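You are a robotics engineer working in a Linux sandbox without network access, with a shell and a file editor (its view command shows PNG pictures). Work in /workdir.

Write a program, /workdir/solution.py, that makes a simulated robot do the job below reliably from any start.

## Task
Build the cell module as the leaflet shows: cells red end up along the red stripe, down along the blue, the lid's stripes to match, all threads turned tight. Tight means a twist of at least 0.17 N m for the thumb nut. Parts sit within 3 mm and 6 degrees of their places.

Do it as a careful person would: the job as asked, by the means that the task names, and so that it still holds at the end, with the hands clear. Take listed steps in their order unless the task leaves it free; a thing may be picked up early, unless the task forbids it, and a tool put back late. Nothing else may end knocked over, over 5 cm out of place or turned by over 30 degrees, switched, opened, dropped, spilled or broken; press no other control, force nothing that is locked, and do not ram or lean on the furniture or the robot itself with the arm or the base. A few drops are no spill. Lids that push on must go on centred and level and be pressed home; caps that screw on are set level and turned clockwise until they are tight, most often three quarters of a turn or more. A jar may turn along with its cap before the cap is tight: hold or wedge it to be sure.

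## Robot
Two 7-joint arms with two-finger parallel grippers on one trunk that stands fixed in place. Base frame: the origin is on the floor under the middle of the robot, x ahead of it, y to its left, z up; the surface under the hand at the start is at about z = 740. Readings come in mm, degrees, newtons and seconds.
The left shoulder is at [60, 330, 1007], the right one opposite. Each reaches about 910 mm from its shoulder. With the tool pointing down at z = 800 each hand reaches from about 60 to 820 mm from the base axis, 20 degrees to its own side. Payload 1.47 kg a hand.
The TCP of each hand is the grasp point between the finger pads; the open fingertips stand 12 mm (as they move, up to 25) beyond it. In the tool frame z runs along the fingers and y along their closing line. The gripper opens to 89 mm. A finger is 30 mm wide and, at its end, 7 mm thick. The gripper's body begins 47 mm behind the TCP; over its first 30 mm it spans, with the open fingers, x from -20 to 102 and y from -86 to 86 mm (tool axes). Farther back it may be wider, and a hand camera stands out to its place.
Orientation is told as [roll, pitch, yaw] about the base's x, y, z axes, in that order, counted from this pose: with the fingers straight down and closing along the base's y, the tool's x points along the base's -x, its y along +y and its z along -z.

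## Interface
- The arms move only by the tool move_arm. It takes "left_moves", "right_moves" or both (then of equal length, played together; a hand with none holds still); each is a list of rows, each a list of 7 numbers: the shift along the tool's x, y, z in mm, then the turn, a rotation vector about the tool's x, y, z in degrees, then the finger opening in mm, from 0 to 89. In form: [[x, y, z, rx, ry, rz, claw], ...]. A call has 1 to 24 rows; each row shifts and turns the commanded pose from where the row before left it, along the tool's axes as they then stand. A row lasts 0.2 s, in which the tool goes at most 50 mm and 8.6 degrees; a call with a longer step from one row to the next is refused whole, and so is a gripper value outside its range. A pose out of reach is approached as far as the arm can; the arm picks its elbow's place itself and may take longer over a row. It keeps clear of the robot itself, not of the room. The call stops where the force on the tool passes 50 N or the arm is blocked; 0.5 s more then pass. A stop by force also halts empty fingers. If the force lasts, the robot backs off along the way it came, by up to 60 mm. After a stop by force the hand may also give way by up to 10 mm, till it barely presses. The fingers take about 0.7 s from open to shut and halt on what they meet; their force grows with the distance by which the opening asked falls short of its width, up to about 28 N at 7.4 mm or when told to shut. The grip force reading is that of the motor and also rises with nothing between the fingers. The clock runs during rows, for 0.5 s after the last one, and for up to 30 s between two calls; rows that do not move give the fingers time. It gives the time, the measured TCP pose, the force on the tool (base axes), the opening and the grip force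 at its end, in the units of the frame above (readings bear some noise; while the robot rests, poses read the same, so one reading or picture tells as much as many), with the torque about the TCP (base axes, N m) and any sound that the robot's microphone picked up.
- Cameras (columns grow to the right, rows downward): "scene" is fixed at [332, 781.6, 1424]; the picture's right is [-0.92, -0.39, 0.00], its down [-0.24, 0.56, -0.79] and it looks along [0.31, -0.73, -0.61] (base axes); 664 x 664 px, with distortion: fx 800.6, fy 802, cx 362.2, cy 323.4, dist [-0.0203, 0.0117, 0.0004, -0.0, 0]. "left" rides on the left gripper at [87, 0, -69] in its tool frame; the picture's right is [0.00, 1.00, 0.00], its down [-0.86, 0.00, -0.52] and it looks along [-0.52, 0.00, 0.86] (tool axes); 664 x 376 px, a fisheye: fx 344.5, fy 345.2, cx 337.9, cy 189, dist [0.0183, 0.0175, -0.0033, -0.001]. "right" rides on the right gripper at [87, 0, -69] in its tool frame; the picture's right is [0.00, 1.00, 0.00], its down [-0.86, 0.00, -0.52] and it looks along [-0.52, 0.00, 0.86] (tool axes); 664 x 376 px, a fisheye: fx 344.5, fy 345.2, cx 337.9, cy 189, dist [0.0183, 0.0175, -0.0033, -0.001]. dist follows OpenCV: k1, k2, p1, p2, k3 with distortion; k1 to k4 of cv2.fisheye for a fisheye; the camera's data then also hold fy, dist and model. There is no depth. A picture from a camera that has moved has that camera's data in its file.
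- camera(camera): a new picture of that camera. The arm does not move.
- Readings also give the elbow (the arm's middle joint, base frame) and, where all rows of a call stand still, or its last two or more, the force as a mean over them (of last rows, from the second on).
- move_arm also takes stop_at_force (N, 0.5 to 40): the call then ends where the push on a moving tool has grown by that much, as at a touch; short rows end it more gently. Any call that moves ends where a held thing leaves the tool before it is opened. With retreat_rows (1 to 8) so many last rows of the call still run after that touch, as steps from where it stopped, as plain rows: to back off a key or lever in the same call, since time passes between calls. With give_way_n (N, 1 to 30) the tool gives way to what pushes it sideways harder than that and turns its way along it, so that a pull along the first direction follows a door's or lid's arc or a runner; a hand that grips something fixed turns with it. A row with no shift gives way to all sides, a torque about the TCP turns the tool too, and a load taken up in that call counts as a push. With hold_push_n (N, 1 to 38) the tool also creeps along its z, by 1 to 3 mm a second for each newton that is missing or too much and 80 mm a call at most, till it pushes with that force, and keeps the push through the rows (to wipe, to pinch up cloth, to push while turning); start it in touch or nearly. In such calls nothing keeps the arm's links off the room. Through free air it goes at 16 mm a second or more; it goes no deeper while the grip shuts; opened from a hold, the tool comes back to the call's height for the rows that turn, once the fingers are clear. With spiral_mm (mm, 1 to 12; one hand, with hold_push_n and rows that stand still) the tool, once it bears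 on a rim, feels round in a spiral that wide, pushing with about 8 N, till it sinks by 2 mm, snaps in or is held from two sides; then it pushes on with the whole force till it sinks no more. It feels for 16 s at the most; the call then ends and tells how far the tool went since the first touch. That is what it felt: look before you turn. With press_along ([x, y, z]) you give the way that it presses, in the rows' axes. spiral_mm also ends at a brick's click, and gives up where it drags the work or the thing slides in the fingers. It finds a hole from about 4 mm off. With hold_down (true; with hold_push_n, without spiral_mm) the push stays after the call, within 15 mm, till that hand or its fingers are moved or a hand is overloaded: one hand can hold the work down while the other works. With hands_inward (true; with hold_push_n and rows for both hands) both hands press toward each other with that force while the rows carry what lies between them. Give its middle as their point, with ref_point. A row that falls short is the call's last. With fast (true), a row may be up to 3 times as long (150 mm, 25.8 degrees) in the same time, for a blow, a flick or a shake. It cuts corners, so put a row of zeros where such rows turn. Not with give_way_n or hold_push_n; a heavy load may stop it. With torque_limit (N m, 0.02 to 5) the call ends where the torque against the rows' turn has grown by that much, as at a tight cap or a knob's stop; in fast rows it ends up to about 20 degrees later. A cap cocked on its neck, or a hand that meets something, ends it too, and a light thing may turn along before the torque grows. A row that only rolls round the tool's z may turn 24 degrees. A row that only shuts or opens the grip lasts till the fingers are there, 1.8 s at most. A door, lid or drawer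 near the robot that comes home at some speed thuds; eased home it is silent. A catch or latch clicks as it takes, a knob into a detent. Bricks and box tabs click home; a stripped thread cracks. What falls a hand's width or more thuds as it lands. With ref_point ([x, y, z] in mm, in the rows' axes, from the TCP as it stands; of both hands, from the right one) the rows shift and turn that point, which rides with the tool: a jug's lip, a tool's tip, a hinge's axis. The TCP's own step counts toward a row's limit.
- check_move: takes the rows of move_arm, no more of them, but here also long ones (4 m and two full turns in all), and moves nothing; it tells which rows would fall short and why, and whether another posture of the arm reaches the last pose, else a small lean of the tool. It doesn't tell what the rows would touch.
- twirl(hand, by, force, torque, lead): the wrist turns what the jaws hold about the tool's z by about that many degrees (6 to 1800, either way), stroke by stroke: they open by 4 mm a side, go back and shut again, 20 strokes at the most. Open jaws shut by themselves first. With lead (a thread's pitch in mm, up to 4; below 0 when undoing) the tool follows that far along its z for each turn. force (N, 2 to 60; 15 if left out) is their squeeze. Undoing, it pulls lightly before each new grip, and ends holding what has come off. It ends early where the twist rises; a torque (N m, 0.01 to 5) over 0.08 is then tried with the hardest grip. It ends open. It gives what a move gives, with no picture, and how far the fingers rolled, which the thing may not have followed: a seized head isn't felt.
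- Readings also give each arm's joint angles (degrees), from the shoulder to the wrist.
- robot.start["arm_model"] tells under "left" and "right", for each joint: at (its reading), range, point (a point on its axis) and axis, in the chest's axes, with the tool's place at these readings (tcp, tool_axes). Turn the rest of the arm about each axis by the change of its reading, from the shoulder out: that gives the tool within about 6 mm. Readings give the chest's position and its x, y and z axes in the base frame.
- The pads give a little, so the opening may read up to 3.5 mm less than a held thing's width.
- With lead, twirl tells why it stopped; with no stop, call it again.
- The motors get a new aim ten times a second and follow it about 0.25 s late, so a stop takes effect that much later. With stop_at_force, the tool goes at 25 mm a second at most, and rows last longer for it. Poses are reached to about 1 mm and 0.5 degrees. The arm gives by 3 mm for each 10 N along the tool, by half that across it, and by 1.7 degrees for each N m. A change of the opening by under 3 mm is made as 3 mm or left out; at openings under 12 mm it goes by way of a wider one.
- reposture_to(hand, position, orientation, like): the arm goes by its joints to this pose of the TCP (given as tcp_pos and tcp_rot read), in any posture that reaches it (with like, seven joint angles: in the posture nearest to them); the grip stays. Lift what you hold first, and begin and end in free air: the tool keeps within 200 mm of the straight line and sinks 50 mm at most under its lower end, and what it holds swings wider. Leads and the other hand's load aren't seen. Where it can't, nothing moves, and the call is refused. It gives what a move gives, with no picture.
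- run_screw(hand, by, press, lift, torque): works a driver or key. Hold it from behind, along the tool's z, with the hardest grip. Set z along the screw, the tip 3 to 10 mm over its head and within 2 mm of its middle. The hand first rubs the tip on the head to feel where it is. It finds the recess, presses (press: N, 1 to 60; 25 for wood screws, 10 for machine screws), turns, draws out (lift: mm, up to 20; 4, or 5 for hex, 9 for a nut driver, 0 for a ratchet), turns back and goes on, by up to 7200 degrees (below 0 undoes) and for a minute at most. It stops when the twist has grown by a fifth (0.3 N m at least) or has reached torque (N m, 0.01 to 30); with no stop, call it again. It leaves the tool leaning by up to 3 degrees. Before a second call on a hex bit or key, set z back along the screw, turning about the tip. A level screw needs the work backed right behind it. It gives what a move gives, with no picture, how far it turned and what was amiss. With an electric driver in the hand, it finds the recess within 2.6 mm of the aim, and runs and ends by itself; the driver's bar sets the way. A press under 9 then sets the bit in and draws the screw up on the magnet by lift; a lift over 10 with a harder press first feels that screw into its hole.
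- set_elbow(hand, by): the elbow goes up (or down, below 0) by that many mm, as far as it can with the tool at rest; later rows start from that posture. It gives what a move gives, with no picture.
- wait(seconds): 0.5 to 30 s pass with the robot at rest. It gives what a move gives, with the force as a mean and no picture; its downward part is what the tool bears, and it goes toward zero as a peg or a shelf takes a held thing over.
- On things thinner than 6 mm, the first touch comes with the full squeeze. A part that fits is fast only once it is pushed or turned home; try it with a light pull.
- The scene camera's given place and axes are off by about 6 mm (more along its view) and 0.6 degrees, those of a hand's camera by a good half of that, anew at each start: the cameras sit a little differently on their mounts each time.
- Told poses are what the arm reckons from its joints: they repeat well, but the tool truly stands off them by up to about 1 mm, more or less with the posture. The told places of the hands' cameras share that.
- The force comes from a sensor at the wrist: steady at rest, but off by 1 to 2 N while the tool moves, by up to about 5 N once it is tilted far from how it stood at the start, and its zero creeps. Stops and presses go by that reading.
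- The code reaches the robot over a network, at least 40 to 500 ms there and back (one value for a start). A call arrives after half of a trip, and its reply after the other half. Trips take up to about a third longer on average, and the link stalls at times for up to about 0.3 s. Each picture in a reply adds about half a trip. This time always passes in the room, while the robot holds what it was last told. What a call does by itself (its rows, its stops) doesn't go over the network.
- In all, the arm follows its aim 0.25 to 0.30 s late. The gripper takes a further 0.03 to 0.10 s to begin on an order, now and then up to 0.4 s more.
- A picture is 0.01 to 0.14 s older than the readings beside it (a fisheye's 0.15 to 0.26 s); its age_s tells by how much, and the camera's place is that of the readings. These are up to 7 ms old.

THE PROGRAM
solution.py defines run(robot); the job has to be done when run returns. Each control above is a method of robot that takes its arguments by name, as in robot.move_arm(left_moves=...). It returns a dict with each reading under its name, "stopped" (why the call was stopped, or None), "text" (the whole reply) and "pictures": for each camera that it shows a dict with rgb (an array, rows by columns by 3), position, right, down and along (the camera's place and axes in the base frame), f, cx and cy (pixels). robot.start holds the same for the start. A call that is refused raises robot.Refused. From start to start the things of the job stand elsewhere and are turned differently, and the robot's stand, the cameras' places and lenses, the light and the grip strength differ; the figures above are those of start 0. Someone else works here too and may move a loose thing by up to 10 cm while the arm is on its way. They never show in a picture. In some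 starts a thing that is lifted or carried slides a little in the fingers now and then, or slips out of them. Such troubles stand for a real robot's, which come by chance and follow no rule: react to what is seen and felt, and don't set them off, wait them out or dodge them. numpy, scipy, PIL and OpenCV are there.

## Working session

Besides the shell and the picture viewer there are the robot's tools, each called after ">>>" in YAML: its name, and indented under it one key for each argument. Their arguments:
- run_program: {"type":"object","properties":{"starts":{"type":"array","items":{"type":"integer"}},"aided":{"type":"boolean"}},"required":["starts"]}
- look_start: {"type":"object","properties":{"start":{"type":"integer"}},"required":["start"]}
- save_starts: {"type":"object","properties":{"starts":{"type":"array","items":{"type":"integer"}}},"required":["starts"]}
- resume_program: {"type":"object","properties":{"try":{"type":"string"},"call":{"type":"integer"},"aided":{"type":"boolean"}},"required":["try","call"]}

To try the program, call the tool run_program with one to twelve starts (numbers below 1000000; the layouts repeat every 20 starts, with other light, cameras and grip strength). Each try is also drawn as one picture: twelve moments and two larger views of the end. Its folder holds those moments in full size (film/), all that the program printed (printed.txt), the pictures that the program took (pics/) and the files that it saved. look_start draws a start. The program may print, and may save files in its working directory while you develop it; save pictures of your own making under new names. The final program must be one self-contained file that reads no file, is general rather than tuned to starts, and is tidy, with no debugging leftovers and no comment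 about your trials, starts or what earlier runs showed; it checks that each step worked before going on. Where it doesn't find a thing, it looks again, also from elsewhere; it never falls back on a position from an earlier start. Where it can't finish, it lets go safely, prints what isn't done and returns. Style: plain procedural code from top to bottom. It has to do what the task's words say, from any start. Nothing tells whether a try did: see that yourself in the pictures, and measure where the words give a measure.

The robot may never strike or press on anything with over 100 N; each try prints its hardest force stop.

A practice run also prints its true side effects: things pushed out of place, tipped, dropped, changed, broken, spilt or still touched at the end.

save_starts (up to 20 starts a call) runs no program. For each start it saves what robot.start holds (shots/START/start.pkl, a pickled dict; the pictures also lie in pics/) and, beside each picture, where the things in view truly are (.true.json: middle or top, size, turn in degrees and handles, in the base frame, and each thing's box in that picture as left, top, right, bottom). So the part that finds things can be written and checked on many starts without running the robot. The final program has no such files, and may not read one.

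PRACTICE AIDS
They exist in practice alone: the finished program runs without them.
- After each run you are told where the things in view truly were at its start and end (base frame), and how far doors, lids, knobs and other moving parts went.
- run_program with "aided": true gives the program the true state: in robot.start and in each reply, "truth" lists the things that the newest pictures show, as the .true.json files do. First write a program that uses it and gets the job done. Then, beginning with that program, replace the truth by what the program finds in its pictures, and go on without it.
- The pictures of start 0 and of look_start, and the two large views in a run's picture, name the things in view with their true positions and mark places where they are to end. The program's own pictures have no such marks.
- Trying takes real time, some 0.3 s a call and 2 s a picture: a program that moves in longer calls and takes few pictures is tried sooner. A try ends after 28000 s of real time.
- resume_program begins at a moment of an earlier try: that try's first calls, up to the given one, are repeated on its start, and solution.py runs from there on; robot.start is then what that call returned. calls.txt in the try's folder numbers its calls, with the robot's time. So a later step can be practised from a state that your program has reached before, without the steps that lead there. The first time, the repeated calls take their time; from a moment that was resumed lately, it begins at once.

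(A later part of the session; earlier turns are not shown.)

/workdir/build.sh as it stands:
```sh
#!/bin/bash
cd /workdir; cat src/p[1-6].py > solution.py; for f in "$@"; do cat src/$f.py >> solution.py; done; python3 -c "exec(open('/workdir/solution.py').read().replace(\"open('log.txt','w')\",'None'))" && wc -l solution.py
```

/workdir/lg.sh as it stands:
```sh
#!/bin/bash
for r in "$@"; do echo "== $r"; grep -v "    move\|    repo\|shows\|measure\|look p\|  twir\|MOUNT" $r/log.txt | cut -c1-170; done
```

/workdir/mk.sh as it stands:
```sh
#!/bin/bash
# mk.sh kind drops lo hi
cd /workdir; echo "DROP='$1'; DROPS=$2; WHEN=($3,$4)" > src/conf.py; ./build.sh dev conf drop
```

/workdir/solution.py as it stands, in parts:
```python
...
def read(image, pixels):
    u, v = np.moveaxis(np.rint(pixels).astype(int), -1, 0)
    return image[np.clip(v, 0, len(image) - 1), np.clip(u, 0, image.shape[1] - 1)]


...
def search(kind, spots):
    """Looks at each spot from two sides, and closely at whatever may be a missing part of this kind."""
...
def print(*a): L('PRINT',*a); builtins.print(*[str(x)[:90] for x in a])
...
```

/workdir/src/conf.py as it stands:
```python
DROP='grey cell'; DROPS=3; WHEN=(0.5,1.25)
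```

View /workdir/v/a.png

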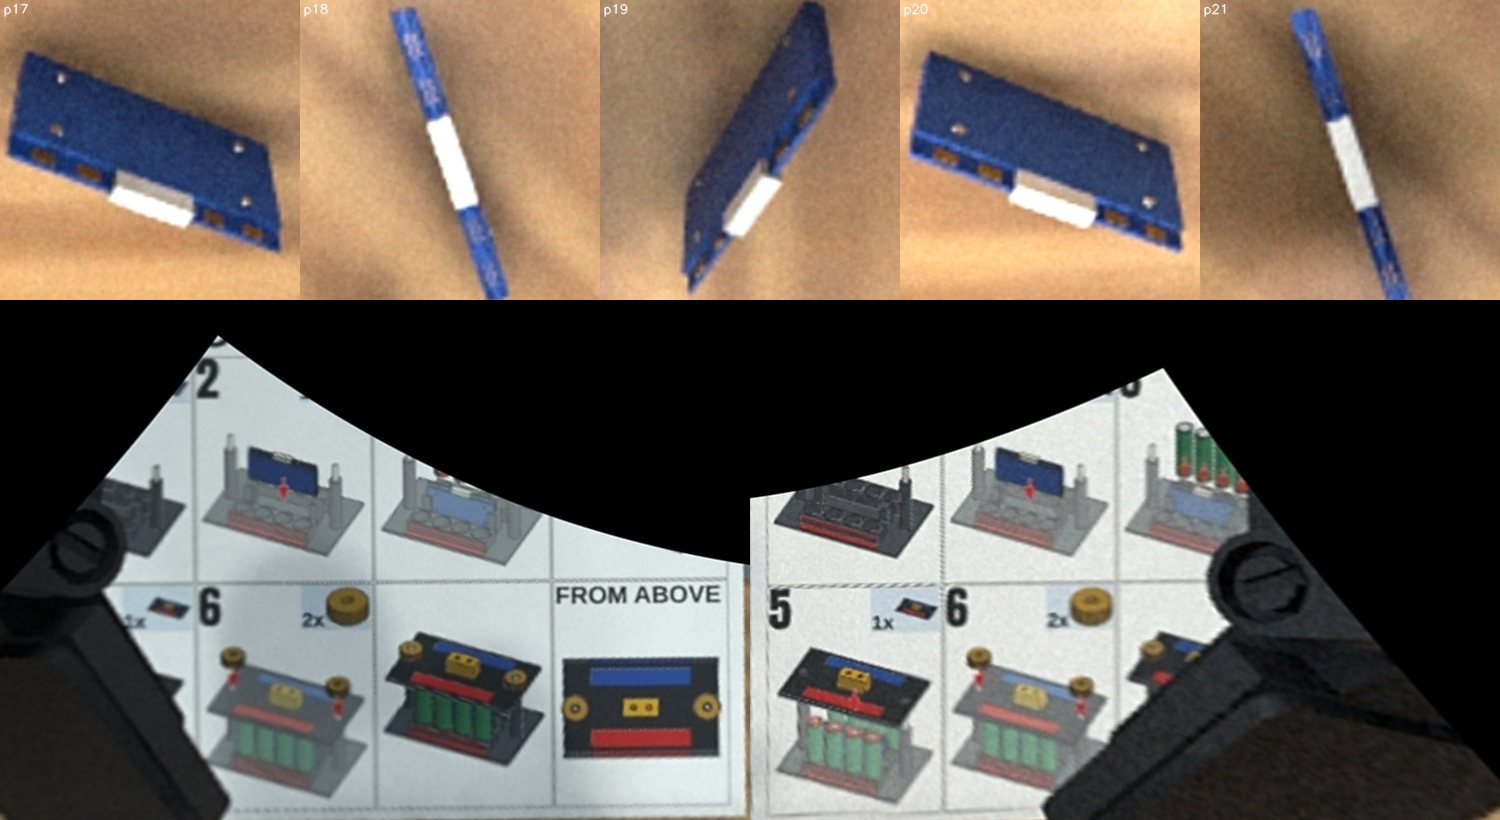

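```bash
cd /workdir && ./mk.sh lid 3 0.0 1.25
```

```text
1584 solution.py
```

>>> run_program:
  starts: [281,282,284,285,289,292]
  aided: true

```text
start 281: the program ran to its end; ended at 471 s after 235 calls; force stops 0; side effects: none; picture: runs/032_start281/film.png
truly, at the start (base frame, mm): battery cell middle [576.0, 260.0, 772.0], turned 61.0 degrees; battery cell middle [679.0, 283.0, 778.0], turned -97.0 degrees; battery cell middle [674.0, 244.0, 778.0], turned -97.0 degrees; battery cell middle [669.0, 204.0, 778.0], turned -97.0 degrees; battery cell middle [735.0, 317.0, 778.0], turned -97.0 degrees; battery cell middle [793.0, 201.0, 772.0], turned 23.0 degrees; battery cell middle [725.0, 238.0, 778.0], turned -97.0 degrees; battery cell middle [672.0, 129.0, 772.0], turned 77.0 degrees; protection board middle [552.0, -181.0, 766.0], turned -94.0 degrees; contact lid middle [735.0, -337.0, 752.0], turned 24.0 degrees; thumb nut middle [665.0, -200.0, 746.0], turned 81.0 degrees; thumb nut middle [760.0, -212.0, 746.0], turned -143.0 degrees; board rest middle [552.0, -181.0, 748.0], turned -94.0 degrees; cell block middle [702.0, 260.0, 751.0], turned -97.0 degrees; cell frame middle [700.0, -20.0, 788.0], turned -90.0 degrees
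truly, at the end (base frame, mm): battery cell middle [576.0, 260.0, 772.0], turned 61.0 degrees; battery cell middle [679.0, 283.0, 778.0], turned -97.0 degrees; battery cell middle [674.0, 244.0, 778.0], turned -97.0 degrees; battery cell middle [669.0, 204.0, 778.0], turned -97.0 degrees; battery cell middle [735.0, 317.0, 778.0], turned -97.0 degrees; battery cell middle [793.0, 201.0, 772.0], turned 23.0 degrees; battery cell middle [725.0, 238.0, 778.0], turned -97.0 degrees; battery cell middle [672.0, 129.0, 772.0], turned 77.0 degrees; protection board middle [552.0, -181.0, 766.0], turned -94.0 degrees; contact lid middle [701.0, -20.0, 824.0], turned -90.0 degrees; thumb nut middle [665.0, -200.0, 746.0], turned 81.0 degrees; thumb nut middle [760.0, -212.0, 746.0], turned -143.0 degrees; board rest middle [552.0, -181.0, 748.0], turned -94.0 degrees
setback: dropped by the harness
setback: stopped in row 5 (right hand): the held thing left the tool; the commanded pose i
setback: dropped by the harness
setback: dropped by the harness
setback: the fingers did not close on the lid
the cell module is built
built 10 cpu 16

start 282: the program ran to its end; ended at 1353 s after 643 calls; force stops 0; side effects: none; picture: runs/032_start282/film.png
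truly, at the start (base frame, mm): battery cell middle [710.0, 287.0, 772.0], turned 33.0 degrees; battery cell middle [594.0, 224.0, 778.0], turned -83.0 degrees; battery cell middle [599.0, 185.0, 778.0], turned -83.0 degrees; battery cell middle [539.0, 169.0, 772.0], turned 120.0 degrees; battery cell middle [641.0, 270.0, 778.0], turned -83.0 degrees; battery cell middle [646.0, 230.0, 778.0], turned -83.0 degrees; battery cell middle [651.0, 191.0, 778.0], turned -83.0 degrees; battery cell middle [731.0, 164.0, 772.0], turned -114.0 degrees; protection board middle [518.0, -211.0, 766.0], turned -68.0 degrees; contact lid middle [715.0, -238.0, 752.0], turned -85.0 degrees; thumb nut middle [781.0, -78.0, 746.0], turned 25.0 degrees; thumb nut middle [786.0, -399.0, 746.0], turned 29.0 degrees; board rest middle [518.0, -211.0, 748.0], turned -68.0 degrees; cell block middle [622.0, 208.0, 751.0], turned -83.0 degrees; cell frame middle [650.0, -20.0, 788.0], turned -90.0 degrees
truly, at the end (base frame, mm): battery cell middle [622.0, 15.0, 779.0], turned 33.0 degrees; battery cell middle [677.0, -54.0, 779.0], turned -55.0 degrees; battery cell middle [677.0, -31.0, 779.0], turned -127.0 degrees; battery cell middle [623.0, -8.0, 779.0], turned -45.0 degrees; battery cell middle [677.0, -8.0, 779.0], turned 79.0 degrees; battery cell middle [623.0, -54.0, 779.0], turned -82.0 degrees; battery cell middle [676.0, 15.0, 779.0], turned -10.0 degrees; battery cell middle [623.0, -31.0, 779.0], turned -160.0 degrees; protection board middle [518.0, -211.0, 766.0], turned -68.0 degrees; contact lid middle [750.0, -118.0, 752.0], turned -70.0 degrees; thumb nut middle [781.0, -78.0, 746.0], turned 25.0 degrees; thumb nut middle [786.0, -399.0, 746.0], turned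 29.0 degrees; board rest middle [518.0, -211.0, 748.0], turned -68.0 degrees
setback: dropped by the harness
setback: dropped by the harness
setback: dropped by the harness
setback: the grey cell did not go into its place
setback: the grey cell did not go into its place
setback: there is no room for the fingers at the grey cell
setback: no lid was found that a hand can take
setback: no lid was found that a hand can take
not done: lid, nut, nut
built 9 cpu 50

start 284: the program ran to its end; ended at 261 s after 124 calls; force stops 0; side effects: none; picture: runs/032_start284/film.png
truly, at the start (base frame, mm): battery cell middle [635.0, 381.0, 772.0], turned 59.0 degrees; battery cell middle [543.0, 271.0, 778.0], turned -91.0 degrees; battery cell middle [542.0, 231.0, 778.0], turned -91.0 degrees; battery cell middle [452.0, 183.0, 772.0], turned -149.0 degrees; battery cell middle [596.0, 310.0, 778.0], turned -91.0 degrees; battery cell middle [595.0, 270.0, 778.0], turned -91.0 degrees; battery cell middle [594.0, 230.0, 778.0], turned -91.0 degrees; battery cell middle [678.0, 190.0, 772.0], turned 121.0 degrees; protection board middle [557.0, -134.0, 766.0], turned -98.0 degrees; contact lid middle [708.0, -278.0, 752.0], turned 148.0 degrees; thumb nut middle [464.0, 0.0, 746.0], turned 61.0 degrees; thumb nut middle [382.0, -335.0, 746.0], turned 66.0 degrees; board rest middle [557.0, -134.0, 748.0], turned -98.0 degrees; cell block middle [569.0, 250.0, 751.0], turned -91.0 degrees; cell frame middle [600.0, 30.0, 788.0], turned -90.0 degrees
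truly, at the end (base frame, mm): battery cell middle [635.0, 381.0, 772.0], turned 59.0 degrees; battery cell middle [543.0, 271.0, 778.0], turned -91.0 degrees; battery cell middle [542.0, 231.0, 778.0], turned -91.0 degrees; battery cell middle [452.0, 183.0, 772.0], turned -149.0 degrees; battery cell middle [596.0, 310.0, 778.0], turned -91.0 degrees; battery cell middle [595.0, 270.0, 778.0], turned -91.0 degrees; battery cell middle [594.0, 230.0, 778.0], turned -91.0 degrees; battery cell middle [678.0, 190.0, 772.0], turned 121.0 degrees; protection board middle [557.0, -134.0, 766.0], turned -98.0 degrees; contact lid middle [600.0, 30.0, 824.0], turned -90.0 degrees; thumb nut middle [464.0, 0.0, 746.0], turned 61.0 degrees; thumb nut middle [382.0, -335.0, 746.0], turned 66.0 degrees; cell block middle [569.0, 250.0, 751.0], turned -91.0 degrees; scrap tray middle [540.0, -700.0, 754.0], turned -90.0 degrees
setback: the lid does not stand between the fingers as it should
setback: dropped by the harness
setback: dropped by the harness
the cell module is built
built 10 cpu 11

start 285: the program ran to its end; ended at 1533 s after 807 calls; force stops 0; side effects: none; picture: runs/032_start285/film.png
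truly, at the start (base frame, mm): battery cell middle [621.0, 208.0, 772.0], turned 72.0 degrees; battery cell middle [439.0, 119.0, 778.0], turned -107.0 degrees; battery cell middle [428.0, 81.0, 778.0], turned -107.0 degrees; battery cell middle [416.0, 43.0, 778.0], turned -107.0 degrees; battery cell middle [501.0, 142.0, 778.0], turned -107.0 degrees; battery cell middle [651.0, 131.0, 772.0], turned -41.0 degrees; battery cell middle [477.0, 66.0, 778.0], turned -107.0 degrees; battery cell middle [646.0, -121.0, 772.0], turned -104.0 degrees; protection board middle [526.0, -323.0, 766.0], turned -65.0 degrees; contact lid middle [665.0, -330.0, 752.0], turned 168.0 degrees; thumb nut middle [351.0, -200.0, 746.0], turned 42.0 degrees; thumb nut middle [502.0, -434.0, 746.0], turned 149.0 degrees; cell block middle [458.0, 93.0, 751.0], turned -107.0 degrees; cell frame middle [550.0, -120.0, 788.0], turned -90.0 degrees; board rest middle [526.0, -323.0, 748.0], turned -65.0 degrees
truly, at the end (base frame, mm): battery cell middle [621.0, 208.0, 772.0], turned 72.0 degrees; battery cell middle [576.0, -131.0, 779.0], turned 133.0 degrees; battery cell middle [427.0, 81.0, 778.0], turned -107.0 degrees; battery cell middle [415.0, 43.0, 778.0], turned -107.0 degrees; battery cell middle [576.0, -85.0, 779.0], turned -108.0 degrees; battery cell middle [655.0, 133.0, 772.0], turned -49.0 degrees; battery cell middle [576.0, -107.0, 779.0], turned -122.0 degrees; battery cell middle [655.0, -120.0, 772.0], turned -85.0 degrees; protection board middle [526.0, -323.0, 766.0], turned -65.0 degrees; contact lid middle [582.0, 78.0, 751.0], turned -88.0 degrees; thumb nut middle [351.0, -200.0, 746.0], turned 42.0 degrees; thumb nut middle [502.0, -434.0, 746.0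], turned 149.0 degrees; board rest middle [526.0, -323.0, 748.0], turned -65.0 degrees
setback: dropped by the harness
setback: dropped by the harness
setback: dropped by the harness
setback: there is no room for the fingers at the grey cell
setback: there is no room for the fingers at the grey cell
setback: there is no room for the fingers at the grey cell
setback: there is no room for the fingers at the grey cell
setback: there is no room for the fingers at the grey cell
setback: there is no room for the fingers at the grey cell
setback: there is no room for the fingers at the grey cell
setback: there is no room for the fingers at the grey cell
setback: there is no room for the fingers at the grey cell
setback: there is no room for the fingers at the grey cell
setback: there is no room for the fingers at the grey cell
setback: there is no room for the fingers at the grey cell
setback: there is no room for the fingers at the grey cell
setback: there is no room for the fingers at the grey cell
setback: there is no room for the fingers at the grey cell
setback: there is no room for the fingers at the grey cell
setback: there is no room for the fingers at the grey cell
setback: there is no room for the fingers at the grey cell
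setback: there is no room for the fingers at the grey cell
setback: there is no room for the fingers at the grey cell
setback: there is no room for the fingers at the grey cell
setback: there is no room for the fingers at the grey cell
setback: there is no room for the fingers at the grey cell
setback: there is no room for the fingers at the grey cell
setback: there is no room for the fingers at the grey cell
setback: there is no room for the fingers at the grey cell
setback: there is no room for the fingers at the grey cell
setback: there is no room for the fingers at the grey cell
not done: grey cell, red cell, red cell, red cell, red cell, lid, nut, nut
built 4 cpu 80

start 289: the program ran to its end; ended at 323 s after 171 calls; force stops 0; side effects: none; picture: runs/032_start289/film.png
truly, at the start (base frame, mm): battery cell middle [466.0, 220.0, 772.0], turned -71.0 degrees; battery cell middle [533.0, 115.0, 778.0], turned -94.0 degrees; battery cell middle [531.0, 75.0, 778.0], turned -94.0 degrees; battery cell middle [528.0, 35.0, 778.0], turned -94.0 degrees; battery cell middle [588.0, 152.0, 778.0], turned -94.0 degrees; battery cell middle [594.0, 217.0, 772.0], turned 81.0 degrees; battery cell middle [583.0, 72.0, 778.0], turned -94.0 degrees; battery cell middle [673.0, -165.0, 772.0], turned -75.0 degrees; protection board middle [414.0, -229.0, 766.0], turned -106.0 degrees; contact lid middle [655.0, -332.0, 752.0], turned 70.0 degrees; thumb nut middle [657.0, -205.0, 746.0], turned -3.0 degrees; thumb nut middle [455.0, -378.0, 746.0], turned -162.0 degrees; cell block middle [558.0, 93.0, 751.0], turned -94.0 degrees; board rest middle [414.0, -229.0, 748.0], turned -106.0 degrees; cell frame middle [550.0, -120.0, 788.0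], turned -90.0 degrees
truly, at the end (base frame, mm): battery cell middle [466.0, 220.0, 772.0], turned -71.0 degrees; battery cell middle [533.0, 115.0, 778.0], turned -94.0 degrees; battery cell middle [531.0, 75.0, 778.0], turned -94.0 degrees; battery cell middle [528.0, 35.0, 778.0], turned -94.0 degrees; battery cell middle [588.0, 152.0, 778.0], turned -94.0 degrees; battery cell middle [594.0, 217.0, 772.0], turned 81.0 degrees; battery cell middle [583.0, 72.0, 778.0], turned -94.0 degrees; battery cell middle [673.0, -165.0, 772.0], turned -75.0 degrees; protection board middle [414.0, -229.0, 766.0], turned -106.0 degrees; contact lid middle [551.0, -120.0, 824.0], turned -91.0 degrees; thumb nut middle [657.0, -203.0, 746.0], turned -4.0 degrees; thumb nut middle [455.0, -378.0, 746.0], turned -162.0 degrees; board rest middle [414.0, -229.0, 748.0], turned -106.0 degrees
setback: dropped by the harness
setback: dropped by the harness
setback: dropped by the harness
the cell module is built
built 10 cpu 11

start 292: the program ran to its end; ended at 433 s after 225 calls; force stops 0; side effects: bm lid was dropped, not set down; picture: runs/032_start292/film.png
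truly, at the start (base frame, mm): battery cell middle [484.0, 157.0, 772.0], turned 105.0 degrees; battery cell middle [559.0, 162.0, 778.0], turned -99.0 degrees; battery cell middle [552.0, 122.0, 778.0], turned -99.0 degrees; battery cell middle [460.0, 55.0, 772.0], turned -27.0 degrees; battery cell middle [616.0, 193.0, 778.0], turned -99.0 degrees; battery cell middle [761.0, 125.0, 772.0], turned -93.0 degrees; battery cell middle [604.0, 114.0, 778.0], turned -99.0 degrees; battery cell middle [724.0, -64.0, 772.0], turned 45.0 degrees; protection board middle [527.0, -275.0, 766.0], turned -104.0 degrees; contact lid middle [647.0, -382.0, 752.0], turned -3.0 degrees; thumb nut middle [596.0, -230.0, 746.0], turned -64.0 degrees; thumb nut middle [420.0, -270.0, 746.0], turned 14.0 degrees; board rest middle [527.0, -275.0, 748.0], turned -104.0 degrees; cell block middle [581.0, 138.0, 751.0], turned -99.0 degrees; cell frame middle [600.0, -70.0, 788.0], turned -90.0 degrees
truly, at the end (base frame, mm): battery cell middle [484.0, 157.0, 772.0], turned 105.0 degrees; battery cell middle [559.0, 162.0, 778.0], turned -99.0 degrees; battery cell middle [552.0, 122.0, 778.0], turned -99.0 degrees; battery cell middle [460.0, 55.0, 772.0], turned -27.0 degrees; battery cell middle [616.0, 193.0, 778.0], turned -99.0 degrees; battery cell middle [761.0, 125.0, 772.0], turned -93.0 degrees; battery cell middle [604.0, 114.0, 778.0], turned -99.0 degrees; battery cell middle [724.0, -64.0, 772.0], turned 45.0 degrees; protection board middle [527.0, -275.0, 766.0], turned -104.0 degrees; contact lid middle [600.0, -71.0, 824.0], turned -90.0 degrees; thumb nut middle [597.0, -229.0, 746.0], turned -66.0 degrees; thumb nut middle [420.0, -270.0, 746.0], turned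 14.0 degrees; board rest middle [527.0, -275.0, 748.0], turned -104.0 degrees
setback: dropped by the harness
setback: dropped by the harness
setback: dropped by the harness
the cell module is built
built 10 cpu 14
```

```bash
cd /workdir && ./lg.sh runs/032_start282 | cut -c1-160 | grep -v "strays p[0-9]* \[\] \|LETGO\|TAKE .* cell" | sed -n '1,60p'
```

```text
== runs/032_start282
   74 #31 KNOWN {'board': '1', 'grey cell': '4', 'red cell': '3', 'lid': '1', 'nut': '2'} [('leaflet', [853.0, -122.0, 10.0]), ('board rest', [517.0, -207.0, 23
   74 #31 TAKE lid  right [ 715.9 -237.   740. ] tilt 5 cost 21 (16, 34, 26)
  111 #46 PRINT setback: dropped by the harness
  111 #46 RECOVER
  115 #49 SEARCH lid 1 [661.  -56.6 900.4]
  125 #53 INSPECT lid [ 714.7 -238.   740. ]
  152 #66   STANDS True
  152 #66   inspected {'lid': '1', 'nut': '2'} built 9
  152 #66 TAKE lid  right [ 715.5 -237.   740. ] tilt 5 cost 19 (16, 34, 26)
  172 #78 PRINT setback: dropped by the harness
  172 #78 RECOVER
  176 #81 SEARCH lid 1 [649.3 -21.1 904.1]
  186 #85 INSPECT lid [ 698.7 -181.   740. ]
  213 #98   STANDS True
  213 #98   inspected {'lid': '1', 'nut': '2'} built 9
  213 #98 TAKE lid  right [ 699. -180.  740.] tilt 0 cost 20 (16, 34, 26)
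  238 #110 PRINT setback: dropped by the harness
  238 #110 RECOVER
  242 #113 SEARCH lid 1 [650.2 -18.8 902.5]
  250 #117 INSPECT lid [650.2 -18.8 902.5]
  276 #130   LOCATE p42 6 lid [641.7 -19.1 752.7] tilt 9 yaw 0 score 0.55 err [-93.3  42.9   0.7] tilt 177 0.4s
  276 #130   inspected {'nut': '1'} built 1
  276 #130 SEARCH lid 13 [649.5 -19.1 741. ]
  292 #139   strays p46 [[790.0, -76.0]] {'red cell': '2', 'nut': '1'}
  292 #139 INSPECT lid [789.5 -76.  755. ]
  314 #151   LOCATE p52 6 lid [866.5  22.2 827. ] tilt 76 yaw 171 score 0.51 err [131.5  84.2  75. ] tilt 177 0.4s
  314 #151   inspected {'red cell': '2', 'nut': '1'} built 1
  323 #154   strays p53 [[997.0, 175.0]] {'red cell': '2', 'nut': '1'}
  356 #174   strays p62 [[788.0, -72.0]] {'grey cell': '4', 'red cell': '4', 'nut': '1'}
  375 #183   strays p65 [[789.0, -73.0]] {'grey cell': '4', 'red cell': '4', 'nut': '1'}
  394 #194   strays p70 [[786.0, -69.0]] {'grey cell': '4', 'red cell': '4', 'nut': '1'}
  396 #196   strays p71 [[787.0, -68.0]] {'grey cell': '4', 'red cell': '4', 'nut': '1'}
  405 #202   strays p74 [[786.0, -59.0]] {'grey cell': '4', 'red cell': '4', 'nut': '1'}
  405 #202   plan aside grey cell [639.8 270.8 743. ] cost 206 0.5s
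  405 #202   plan aside grey cell [592.5 225.  743. ] cost 234 0.5s
  405 #202   plan aside grey cell [597.5 185.  743. ] cost 222 0.6s
  405 #202   plan aside grey cell [649.5 190.8 743. ] cost 205 0.6s
  405 #202   plan aside red cell [541.5 171.  743. ] cost 207 0.6s
  405 #202   plan aside red cell [643.8 231.  743. ] cost 272 0.6s
  405 #202   plan aside red cell [711.  286.5 743. ] cost 3 0.5s
  405 #202   plan aside red cell [731.7 165.3 743. ] cost 204 0.5s
  430 #211 PUT [460.    0.  738.4] part tilt 0
  445 #218 SEARCH red cell 1 [460.    0.  738.4]
  447 #220   plan aside grey cell [592.5 225.  743. ] cost 239 0.5s
  447 #220   plan aside grey cell [597.5 185.  743. ] cost 227 0.6s
  447 #220   plan aside grey cell [649.5 190.8 743. ] cost 209 0.6s
  447 #220   plan aside grey cell [641.2 270.8 743. ] cost 211 0.6s
  447 #220   plan aside red cell [541.5 171.  743. ] cost 212 0.6s
  447 #220   plan aside red cell [729.  165.8 743. ] cost 212 0.5s
  447 #220   plan aside red cell [646.5 230.2 743. ] cost 209 0.6s
  486 #239   plan aside grey cell [593.2 226.5 743. ] cost 231 0.6s
  486 #239   plan aside grey cell [597.9 186.3 743. ] cost 224 0.6s
  486 #239   plan aside grey cell [641.6 272.4 743. ] cost 210 0.6s
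  486 #239   plan aside red cell [540.5 168.2 743. ] cost 214 0.6s
  486 #239   plan aside red cell [645.5 232.2 743. ] cost 235 0.5s
  576 #263 PRINT setback: the grey cell did not go into its place
  576 #263 RECOVER
  579 #265 PUT [500.   80.  738.4] part tilt 0
  593 #272 SEARCH grey cell 1 [500.   80.  738.4]
```

```bash
cd /workdir && ./build.sh && awk 'length>120{print FILENAME": "FNR": "length}' solution.py; python3 -m pyflakes solution.py 2>&1 | head; python3 - <<'E'
import ast,re
s=open('/workdir/solution.py').read(); t=ast.parse(s)
names=[n.name for n in t.body if isinstance(n,(ast.FunctionDef,ast.ClassDef))]
names+=[x.id for n in t.body if isinstance(n,ast.Assign) for tg in n.targets for x in ast.walk(tg) if isinstance(x,ast.Name)]
print('unused:',[n for n in names if len(re.findall(r'\b%s\b'%n,s))<2])
print('io:',re.findall(r'open\(|pickle|truth|imwrite|imread|import \w+|from \S+',s))
print([l.strip() for l in s.split('\n') if 'print(' in l])
print([l.strip() for l in s.split('\n') if re.search(r'trial|earlier|start \d|debug|TODO|run \d',l)])
E
grep -n "#" solution.py | grep -v -- "-------" | cut -c1-150
```

```text
1491 solution.py
python3.13: No module named pyflakes
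unused: []
io: ['import cv2', 'import numpy', 'from scipy.ndimage', 'import map_coordinates', 'from scipy.spatial.transform', 'import Rotation', 'from 0', 'from the', 'from afar', 'from where', 'from views', 'from the', 'from the', 'from the', 'from the', 'from rise', 'from the', 'from the', 'from where', 'from the', 'from these', 'from all', 'from that."""', 'from all', 'from all', 'from two', 'from above', 'from close', 'from the', 'from the']
['print(f"setback: {setback}")', 'print("not done: " + ", ".join(undone()) if undone() else "the cell module is built")']
[]
16:DOWN = np.diag([-1.0, 1.0, -1.0])  # the axes of a tool that points down
17:CELLS = ("grey cell", "red cell")  # named by the end that is up
171:# points on each thing and the colours that they have; a point with a normal counts if it faces the eye
190:# points beside each thing while it stands free
292:# kind: ways to stand, step of the search, least distance between two
295:# where the parts go in the frame; a nut's seat is at the start of its thread
395:# marks that hold however a part lies; the first has its telling colour
408:# colour: the kinds that show it, and the corners of the piece that does
481:# cue: weights of red, green and blue, and a ceiling; it is higher inside an edge than outside
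484:# so many edge points at least agree where a picture truly shows the part
486:SMOOTH = 0.13  # the most relief that a nut's top shows from afar
616:SAFE = TABLE + 108  # what travels above this level clears the studs and every part
617:TOUCH = 200  # the cost of a pose in which the hand touches something
618:# upright blocks in a thing's frame: x, y, half x, half y, rounding, top
742:# width in the fingers, opening to take and to let go, height of the fingertips over the underside
745:# a part on its side: half its thickness, its turns about its own z, and the ways to hold it there,
746:# each with the fingers' yaw, width, opening, shifts from the middle and height over the lower side
1169:# how far over its seat a part first meets the module
```

```bash
cd /workdir && cp solution.py final_candidate.py && md5sum solution.py
```

```text
d0d498b8e3471cd325a56e6f3a2f8fb0  solution.py
```

>>> run_program:
  starts: [300,301,302,303,304,305,306,307,308,309]

```text
start 300: the program ran to its end; ended at 953 s after 305 calls; force stops 0; side effects: none; picture: runs/033_start300/film.png
truly, at the start (base frame, mm): battery cell middle [707.0, 429.0, 772.0], turned 72.0 degrees; battery cell middle [498.0, 330.0, 778.0], turned -72.0 degrees; battery cell middle [510.0, 292.0, 778.0], turned -72.0 degrees; battery cell middle [504.0, 15.0, 772.0], turned 2.0 degrees; battery cell middle [535.0, 384.0, 778.0], turned -72.0 degrees; battery cell middle [838.0, 261.0, 772.0], turned 108.0 degrees; battery cell middle [560.0, 308.0, 778.0], turned -72.0 degrees; battery cell middle [706.0, -40.0, 772.0], turned -164.0 degrees; protection board middle [551.0, -125.0, 766.0], turned -64.0 degrees; contact lid middle [704.0, -183.0, 752.0], turned 83.0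 degrees; thumb nut middle [404.0, -164.0, 746.0], turned -31.0 degrees; thumb nut middle [553.0, 112.0, 746.0], turned -117.0 degrees; board rest middle [551.0, -125.0, 748.0], turned -64.0 degrees; cell frame middle [650.0, 80.0, 788.0], turned -90.0 degrees; cell block middle [529.0, 319.0, 751.0], turned -72.0 degrees
truly, at the end (base frame, mm): battery cell middle [623.0, 69.0, 779.0], turned 72.0 degrees; battery cell middle [622.0, 46.0, 779.0], turned 1.0 degrees; battery cell middle [623.0, 115.0, 779.0], turned -165.0 degrees; battery cell middle [623.0, 92.0, 779.0], turned -120.0 degrees; contact lid middle [650.0, 80.0, 824.0], turned -90.0 degrees; thumb nut middle [649.0, 19.0, 824.0], turned -54.0 degrees; thumb nut middle [650.0, 141.0, 824.0], turned -138.0 degrees; cell block middle [528.0, 319.0, 751.0], turned -72.0 degrees; scrap tray middle [590.0, -650.0, 754.0], turned -90.0 degrees
the cell module is built

start 301: the program ran to its end; ended at 1291 s after 442 calls; force stops 0; side effects: none; picture: runs/033_start301/film.png
truly, at the start (base frame, mm): battery cell middle [576.0, 260.0, 772.0], turned 61.0 degrees; battery cell middle [679.0, 283.0, 778.0], turned -97.0 degrees; battery cell middle [674.0, 244.0, 778.0], turned -97.0 degrees; battery cell middle [669.0, 204.0, 778.0], turned -97.0 degrees; battery cell middle [735.0, 317.0, 778.0], turned -97.0 degrees; battery cell middle [793.0, 201.0, 772.0], turned 23.0 degrees; battery cell middle [725.0, 238.0, 778.0], turned -97.0 degrees; battery cell middle [672.0, 129.0, 772.0], turned 77.0 degrees; protection board middle [552.0, -181.0, 766.0], turned -94.0 degrees; contact lid middle [735.0, -337.0, 752.0], turned 24.0 degrees; thumb nut middle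 [665.0, -200.0, 746.0], turned 81.0 degrees; thumb nut middle [760.0, -212.0, 746.0], turned -143.0 degrees; board rest middle [552.0, -181.0, 748.0], turned -94.0 degrees; cell block middle [702.0, 260.0, 751.0], turned -97.0 degrees
truly, at the end (base frame, mm): battery cell middle [673.0, 15.0, 779.0], turned 60.0 degrees; battery cell middle [727.0, -55.0, 779.0], turned 61.0 degrees; battery cell middle [673.0, -8.0, 779.0], turned -98.0 degrees; battery cell middle [673.0, -54.0, 779.0], turned -53.0 degrees; battery cell middle [673.0, -31.0, 779.0], turned 77.0 degrees; contact lid middle [700.0, -20.0, 824.0], turned -90.0 degrees; thumb nut middle [700.0, 41.0, 824.0], turned 51.0 degrees; thumb nut middle [700.0, -81.0, 824.0], turned -148.0 degrees; board rest middle [545.0, -180.0, 748.0], turned -96.0 degrees
setback: stopped in row 5 (right hand): the held thing left the tool; the commanded pose is now the measured one
setback: stopped in row 7 (left hand): the held thing left the tool; the commanded pose is now the measured one
the cell module is built

start 302: the program ran to its end; ended at 864 s after 296 calls; force stops 0; side effects: none; picture: runs/033_start302/film.png
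truly, at the start (base frame, mm): battery cell middle [710.0, 287.0, 772.0], turned 33.0 degrees; battery cell middle [594.0, 224.0, 778.0], turned -83.0 degrees; battery cell middle [599.0, 184.0, 778.0], turned -83.0 degrees; battery cell middle [539.0, 169.0, 772.0], turned 120.0 degrees; battery cell middle [641.0, 270.0, 778.0], turned -83.0 degrees; battery cell middle [646.0, 230.0, 778.0], turned -83.0 degrees; battery cell middle [651.0, 190.0, 778.0], turned -83.0 degrees; battery cell middle [731.0, 163.0, 772.0], turned -114.0 degrees; protection board middle [518.0, -211.0, 766.0], turned -68.0 degrees; contact lid middle [715.0, -239.0, 752.0], turned -85.0 degrees; thumb nut middle [781.0, -79.0, 746.0], turned 25.0 degrees; thumb nut middle [786.0, -399.0, 746.0], turned 29.0 degrees; board rest middle [518.0, -211.0, 748.0], turned -68.0 degrees; cell block middle [622.0, 207.0, 751.0], turned -83.0 degrees; cell frame middle [650.0, -20.0, 788.0], turned -90.0 degrees
truly, at the end (base frame, mm): battery cell middle [623.0, 14.0, 779.0], turned 119.0 degrees; battery cell middle [677.0, -55.0, 779.0], turned -83.0 degrees; battery cell middle [623.0, -54.0, 779.0], turned -160.0 degrees; contact lid middle [651.0, -20.0, 824.0], turned -91.0 degrees; thumb nut middle [650.0, -81.0, 824.0], turned 36.0 degrees; thumb nut middle [651.0, 41.0, 824.0], turned 6.0 degrees; board rest middle [517.0, -211.0, 748.0], turned -69.0 degrees
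the cell module is built

start 303: the program ran to its end; ended at 883 s after 302 calls; force stops 0; side effects: none; picture: runs/033_start303/film.png
truly, at the start (base frame, mm): battery cell middle [413.0, 281.0, 772.0], turned -169.0 degrees; battery cell middle [630.0, 251.0, 778.0], turned -105.0 degrees; battery cell middle [619.0, 212.0, 778.0], turned -105.0 degrees; battery cell middle [449.0, 123.0, 772.0], turned -151.0 degrees; battery cell middle [691.0, 276.0, 778.0], turned -105.0 degrees; battery cell middle [680.0, 237.0, 778.0], turned -105.0 degrees; battery cell middle [670.0, 199.0, 778.0], turned -105.0 degrees; battery cell middle [646.0, -14.0, 772.0], turned 24.0 degrees; protection board middle [383.0, -30.0, 766.0], turned -94.0 degrees; contact lid middle [608.0, -153.0, 752.0], turned -92.0 degrees; thumb nut middle [611.0, -313.0, 746.0], turned -119.0 degrees; thumb nut middle [686.0, -259.0, 746.0], turned 179.0 degrees; board rest middle [383.0, -30.0, 748.0], turned -94.0 degrees; cell frame middle [550.0, 30.0, 788.0], turned -90.0 degrees; cell block middle [650.0, 225.0, 751.0], turned -105.0 degrees; module leaflet middle [862.0, -47.0, 873.0], turned -89.0 degrees
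truly, at the end (base frame, mm): battery cell middle [522.0, 64.0, 779.0], turned -169.0 degrees; battery cell middle [577.0, 18.0, 779.0], turned -90.0 degrees; battery cell middle [577.0, 41.0, 779.0], turned -105.0 degrees; battery cell middle [523.0, 18.0, 779.0], turned -151.0 degrees; battery cell middle [577.0, -5.0, 779.0], turned -150.0 degrees; battery cell middle [523.0, 41.0, 779.0], turned -105.0 degrees; battery cell middle [577.0, 64.0, 779.0], turned -105.0 degrees; battery cell middle [522.0, -5.0, 779.0], turned 24.0 degrees; protection board middle [550.0, 30.0, 768.0], turned -90.0 degrees; contact lid middle [549.0, 30.0, 824.0], turned -90.0 degrees; thumb nut middle [549.0, 90.0, 824.0], turned -145.0 degrees; thumb nut middle [550.0, -32.0, 824.0], turned 154.0 degrees; scrap tray middle [490.0, -700.0, 754.0], turned -90.0 degrees
the cell module is built

start 304: the program ran to its end; ended at 1020 s after 416 calls; force stops 0; side effects: none; picture: runs/033_start304/film.png
truly, at the start (base frame, mm): battery cell middle [635.0, 381.0, 772.0], turned 59.0 degrees; battery cell middle [543.0, 271.0, 778.0], turned -91.0 degrees; battery cell middle [542.0, 231.0, 778.0], turned -91.0 degrees; battery cell middle [452.0, 183.0, 772.0], turned -149.0 degrees; battery cell middle [596.0, 310.0, 778.0], turned -91.0 degrees; battery cell middle [595.0, 270.0, 778.0], turned -91.0 degrees; battery cell middle [594.0, 230.0, 778.0], turned -91.0 degrees; battery cell middle [678.0, 190.0, 772.0], turned 121.0 degrees; protection board middle [557.0, -134.0, 766.0], turned -98.0 degrees; contact lid middle [708.0, -278.0, 752.0], turned 148.0 degrees; thumb nut middle [464.0, 0.0, 746.0], turned 61.0 degrees; thumb nut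 middle [382.0, -335.0, 746.0], turned 66.0 degrees; board rest middle [557.0, -134.0, 748.0], turned -98.0 degrees; cell block middle [569.0, 250.0, 751.0], turned -91.0 degrees; cell frame middle [600.0, 30.0, 788.0], turned -90.0 degrees
truly, at the end (base frame, mm): battery cell middle [573.0, 42.0, 779.0], turned 58.0 degrees; battery cell middle [572.0, -4.0, 779.0], turned -150.0 degrees; battery cell middle [572.0, 19.0, 779.0], turned -68.0 degrees; battery cell middle [573.0, 65.0, 779.0], turned 90.0 degrees; contact lid middle [600.0, 30.0, 824.0], turned -90.0 degrees; thumb nut middle [600.0, 91.0, 824.0], turned 76.0 degrees; thumb nut middle [599.0, -31.0, 824.0], turned 38.0 degrees; cell block middle [567.0, 251.0, 751.0], turned -91.0 degrees; scrap tray middle [540.0, -700.0, 754.0], turned -90.0 degrees
setback: the grey cell has slid in the fingers
setback: the red cell has slid in the fingers
setback: stopped in row 4 (right hand): the held thing left the tool; the commanded pose is now the measured one
the cell module is built

start 305: the program ran to its end; ended at 907 s after 361 calls; force stops 0; side effects: none; picture: runs/033_start305/film.png
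truly, at the start (base frame, mm): battery cell middle [621.0, 208.0, 772.0], turned 72.0 degrees; battery cell middle [439.0, 119.0, 778.0], turned -107.0 degrees; battery cell middle [428.0, 81.0, 778.0], turned -107.0 degrees; battery cell middle [416.0, 43.0, 778.0], turned -107.0 degrees; battery cell middle [501.0, 142.0, 778.0], turned -107.0 degrees; battery cell middle [651.0, 131.0, 772.0], turned -41.0 degrees; battery cell middle [477.0, 66.0, 778.0], turned -107.0 degrees; battery cell middle [646.0, -121.0, 772.0], turned -104.0 degrees; protection board middle [526.0, -323.0, 766.0], turned -65.0 degrees; contact lid middle [665.0, -330.0, 752.0], turned 168.0 degrees; thumb nut middle [351.0, -200.0, 746.0], turned 42.0 degrees; thumb nut middle [502.0, -434.0, 746.0], turned 149.0 degrees; cell block middle [458.0, 93.0, 751.0], turned -107.0 degrees; cell frame middle [550.0, -120.0, 788.0], turned -90.0 degrees; board rest middle [526.0, -323.0, 748.0], turned -65.0 degrees
truly, at the end (base frame, mm): battery cell middle [523.0, -108.0, 779.0], turned 71.0 degrees; battery cell middle [577.0, -132.0, 779.0], turned -106.0 degrees; battery cell middle [577.0, -86.0, 779.0], turned -92.0 degrees; battery cell middle [523.0, -86.0, 779.0], turned 95.0 degrees; battery cell middle [577.0, -155.0, 779.0], turned -107.0 degrees; battery cell middle [523.0, -132.0, 779.0], turned -42.0 degrees; battery cell middle [577.0, -109.0, 779.0], turned -91.0 degrees; battery cell middle [522.0, -155.0, 779.0], turned -103.0 degrees; protection board middle [549.0, -121.0, 768.0], turned -90.0 degrees; contact lid middle [549.0, -120.0, 824.0], turned -90.0 degrees; thumb nut middle [550.0, -181.0, 824.0], turned 15.0 degrees; thumb nut middle [550.0, -59.0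, 824.0], turned 109.0 degrees; board rest middle [525.0, -323.0, 748.0], turned -66.0 degrees
setback: stopped in row 5 (right hand): the held thing left the tool; the commanded pose is now the measured one
the cell module is built

start 306: the program ran to its end; ended at 1013 s after 383 calls; force stops 0; side effects: none; picture: runs/033_start306/film.png
truly, at the start (base frame, mm): battery cell middle [673.0, 386.0, 772.0], turned 43.0 degrees; battery cell middle [539.0, 275.0, 778.0], turned -85.0 degrees; battery cell middle [542.0, 235.0, 778.0], turned -85.0 degrees; battery cell middle [378.0, 139.0, 772.0], turned 15.0 degrees; battery cell middle [587.0, 319.0, 778.0], turned -85.0 degrees; battery cell middle [652.0, 268.0, 772.0], turned 170.0 degrees; battery cell middle [594.0, 240.0, 778.0], turned -85.0 degrees; battery cell middle [644.0, 87.0, 772.0], turned 71.0 degrees; protection board middle [530.0, -167.0, 766.0], turned -104.0 degrees; contact lid middle [624.0, -196.0, 752.0], turned 88.0 degrees; thumb nut middle [400.0, -107.0, 746.0], turned 46.0 degrees; thumb nut middle [511.0, -294.0, 746.0], turned 20.0 degrees; board rest middle [530.0, -167.0, 748.0], turned -104.0 degrees; cell frame middle [550.0, 30.0, 788.0], turned -90.0 degrees; cell block middle [566.0, 257.0, 751.0], turned -85.0 degrees
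truly, at the end (base frame, mm): battery cell middle [523.0, 41.0, 779.0], turned 43.0 degrees; battery cell middle [577.0, -5.0, 779.0], turned -80.0 degrees; battery cell middle [577.0, 18.0, 779.0], turned -86.0 degrees; battery cell middle [523.0, -5.0, 779.0], turned 16.0 degrees; battery cell middle [577.0, 64.0, 779.0], turned -94.0 degrees; battery cell middle [523.0, 19.0, 779.0], turned 170.0 degrees; battery cell middle [577.0, 41.0, 779.0], turned -85.0 degrees; battery cell middle [523.0, 65.0, 779.0], turned 112.0 degrees; protection board middle [550.0, 29.0, 768.0], turned -91.0 degrees; contact lid middle [551.0, 29.0, 824.0], turned -91.0 degrees; thumb nut middle [551.0, 91.0, 824.0], turned 21.0 degrees; thumb nut middle [549.0, -31.0, 824.0], turned 4.0 degrees; cell block middle [564.0, 258.0, 751.0], turned -85.0 degrees; scrap tray middle [490.0, -700.0, 754.0], turned -90.0 degrees; board rest middle [529.0, -167.0, 748.0], turned -103.0 degrees
setback: stopped in row 5 (left hand): the held thing left the tool; the commanded pose is now the measured one
setback: stopped in row 4 (left hand): the held thing left the tool; the commanded pose is now the measured one
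the cell module is built

start 307: the program ran to its end; ended at 831 s after 303 calls; force stops 0; side effects: none; picture: runs/033_start307/film.png
truly, at the start (base frame, mm): battery cell middle [356.0, 312.0, 772.0], turned 100.0 degrees; battery cell middle [584.0, 362.0, 778.0], turned -82.0 degrees; battery cell middle [589.0, 322.0, 778.0], turned -82.0 degrees; battery cell middle [410.0, 65.0, 772.0], turned 26.0 degrees; battery cell middle [630.0, 408.0, 778.0], turned -82.0 degrees; battery cell middle [635.0, 369.0, 778.0], turned -82.0 degrees; battery cell middle [641.0, 329.0, 778.0], turned -82.0 degrees; battery cell middle [666.0, 69.0, 772.0], turned -71.0 degrees; protection board middle [535.0, -110.0, 766.0], turned -77.0 degrees; contact lid middle [614.0, -245.0, 752.0], turned -82.0 degrees; thumb nut middle [703.0, -5.0, 746.0], turned -67.0 degrees; thumb nut middle [391.0, -68.0, 746.0], turned -157.0 degrees; cell block middle [612.0, 345.0, 751.0], turned -82.0 degrees; cell frame middle [550.0, 80.0, 788.0], turned -90.0 degrees; board rest middle [535.0, -110.0, 748.0], turned -77.0 degrees
truly, at the end (base frame, mm): battery cell middle [522.0, 114.0, 779.0], turned 101.0 degrees; battery cell middle [522.0, 68.0, 779.0], turned 26.0 degrees; battery cell middle [576.0, 45.0, 779.0], turned -142.0 degrees; battery cell middle [522.0, 91.0, 779.0], turned -81.0 degrees; battery cell middle [522.0, 46.0, 779.0], turned -71.0 degrees; protection board middle [549.0, 80.0, 768.0], turned -90.0 degrees; contact lid middle [550.0, 79.0, 824.0], turned -90.0 degrees; thumb nut middle [550.0, 141.0, 824.0], turned -95.0 degrees; thumb nut middle [549.0, 19.0, 824.0], turned 174.0 degrees; scrap tray middle [490.0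, -650.0, 754.0], turned -90.0 degrees; cell block middle [611.0, 345.0, 751.0], turned -82.0 degrees
the cell module is built

start 308: the program ran to its end; ended at 980 s after 299 calls; force stops 0; side effects: none; picture: runs/033_start308/film.png
truly, at the start (base frame, mm): battery cell middle [648.0, 359.0, 772.0], turned -82.0 degrees; battery cell middle [488.0, 282.0, 778.0], turned -112.0 degrees; battery cell middle [473.0, 245.0, 778.0], turned -112.0 degrees; battery cell middle [459.0, 208.0, 778.0], turned -112.0 degrees; battery cell middle [551.0, 300.0, 778.0], turned -112.0 degrees; battery cell middle [536.0, 263.0, 778.0], turned -112.0 degrees; battery cell middle [522.0, 226.0, 778.0], turned -112.0 degrees; battery cell middle [715.0, -8.0, 772.0], turned 0.0 degrees; protection board middle [512.0, -119.0, 766.0], turned -93.0 degrees; contact lid middle [686.0, -247.0, 752.0], turned 177.0 degrees; thumb nut middle [481.0, 40.0, 746.0], turned 17.0 degrees; thumb nut middle [577.0, -314.0, 746.0], turned -127.0 degrees; board rest middle [512.0, -119.0, 748.0], turned -93.0 degrees; cell frame middle [600.0, 30.0, 788.0], turned -90.0 degrees; cell block middle [505.0, 254.0, 751.0], turned -112.0 degrees
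truly, at the end (base frame, mm): battery cell middle [572.0, -4.0, 779.0], turned -74.0 degrees; battery cell middle [573.0, 42.0, 779.0], turned -111.0 degrees; battery cell middle [573.0, 19.0, 779.0], turned -104.0 degrees; battery cell middle [573.0, 65.0, 779.0], turned 59.0 degrees; contact lid middle [600.0, 31.0, 824.0], turned -90.0 degrees; thumb nut middle [600.0, 91.0, 824.0], turned -7.0 degrees; thumb nut middle [599.0, -31.0, 824.0], turned -151.0 degrees; cell block middle [503.0, 254.0, 751.0], turned -112.0 degrees; scrap tray middle [540.0, -700.0, 754.0], turned -90.0 degrees
the cell module is built

start 309: the program ran to its end; ended at 843 s after 302 calls; force stops 0; side effects: none; picture: runs/033_start309/film.png
truly, at the start (base frame, mm): battery cell middle [466.0, 220.0, 772.0], turned -71.0 degrees; battery cell middle [533.0, 115.0, 778.0], turned -94.0 degrees; battery cell middle [531.0, 75.0, 778.0], turned -94.0 degrees; battery cell middle [528.0, 35.0, 778.0], turned -94.0 degrees; battery cell middle [588.0, 152.0, 778.0], turned -94.0 degrees; battery cell middle [594.0, 217.0, 772.0], turned 81.0 degrees; battery cell middle [583.0, 72.0, 778.0], turned -94.0 degrees; battery cell middle [673.0, -165.0, 772.0], turned -75.0 degrees; protection board middle [414.0, -229.0, 766.0], turned -106.0 degrees; contact lid middle [655.0, -331.0, 752.0], turned 70.0 degrees; thumb nut middle [657.0, -205.0, 746.0], turned -3.0 degrees; thumb nut middle [455.0, -378.0, 746.0], turned -162.0 degrees; cell frame middle [550.0, -120.0, 788.0], turned -90.0 degrees; board rest middle [414.0, -229.0, 748.0], turned -106.0 degrees; module leaflet middle [838.0, -63.0, 873.0], turned -90.0 degrees; cell block middle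 [558.0, 94.0, 751.0], turned -94.0 degrees
truly, at the end (base frame, mm): battery cell middle [523.0, -85.0, 779.0], turned -70.0 degrees; battery cell middle [577.0, -132.0, 779.0], turned -94.0 degrees; battery cell middle [577.0, -109.0, 779.0], turned -95.0 degrees; battery cell middle [522.0, -131.0, 779.0], turned -93.0 degrees; battery cell middle [577.0, -86.0, 779.0], turned -94.0 degrees; battery cell middle [522.0, -109.0, 779.0], turned 80.0 degrees; battery cell middle [577.0, -155.0, 779.0], turned -94.0 degrees; battery cell middle [522.0, -155.0, 779.0], turned -75.0 degrees; protection board middle [550.0, -120.0, 768.0], turned -90.0 degrees; contact lid middle [549.0, -121.0, 824.0], turned -90.0 degrees; thumb nut middle [550.0, -59.0, 824.0], turned -9.0 degrees; thumb nut middle [550.0, -181.0, 824.0], turned 169.0 degrees; board rest middle [413.0, -228.0, 748.0], turned -106.0 degrees
the cell module is built
```

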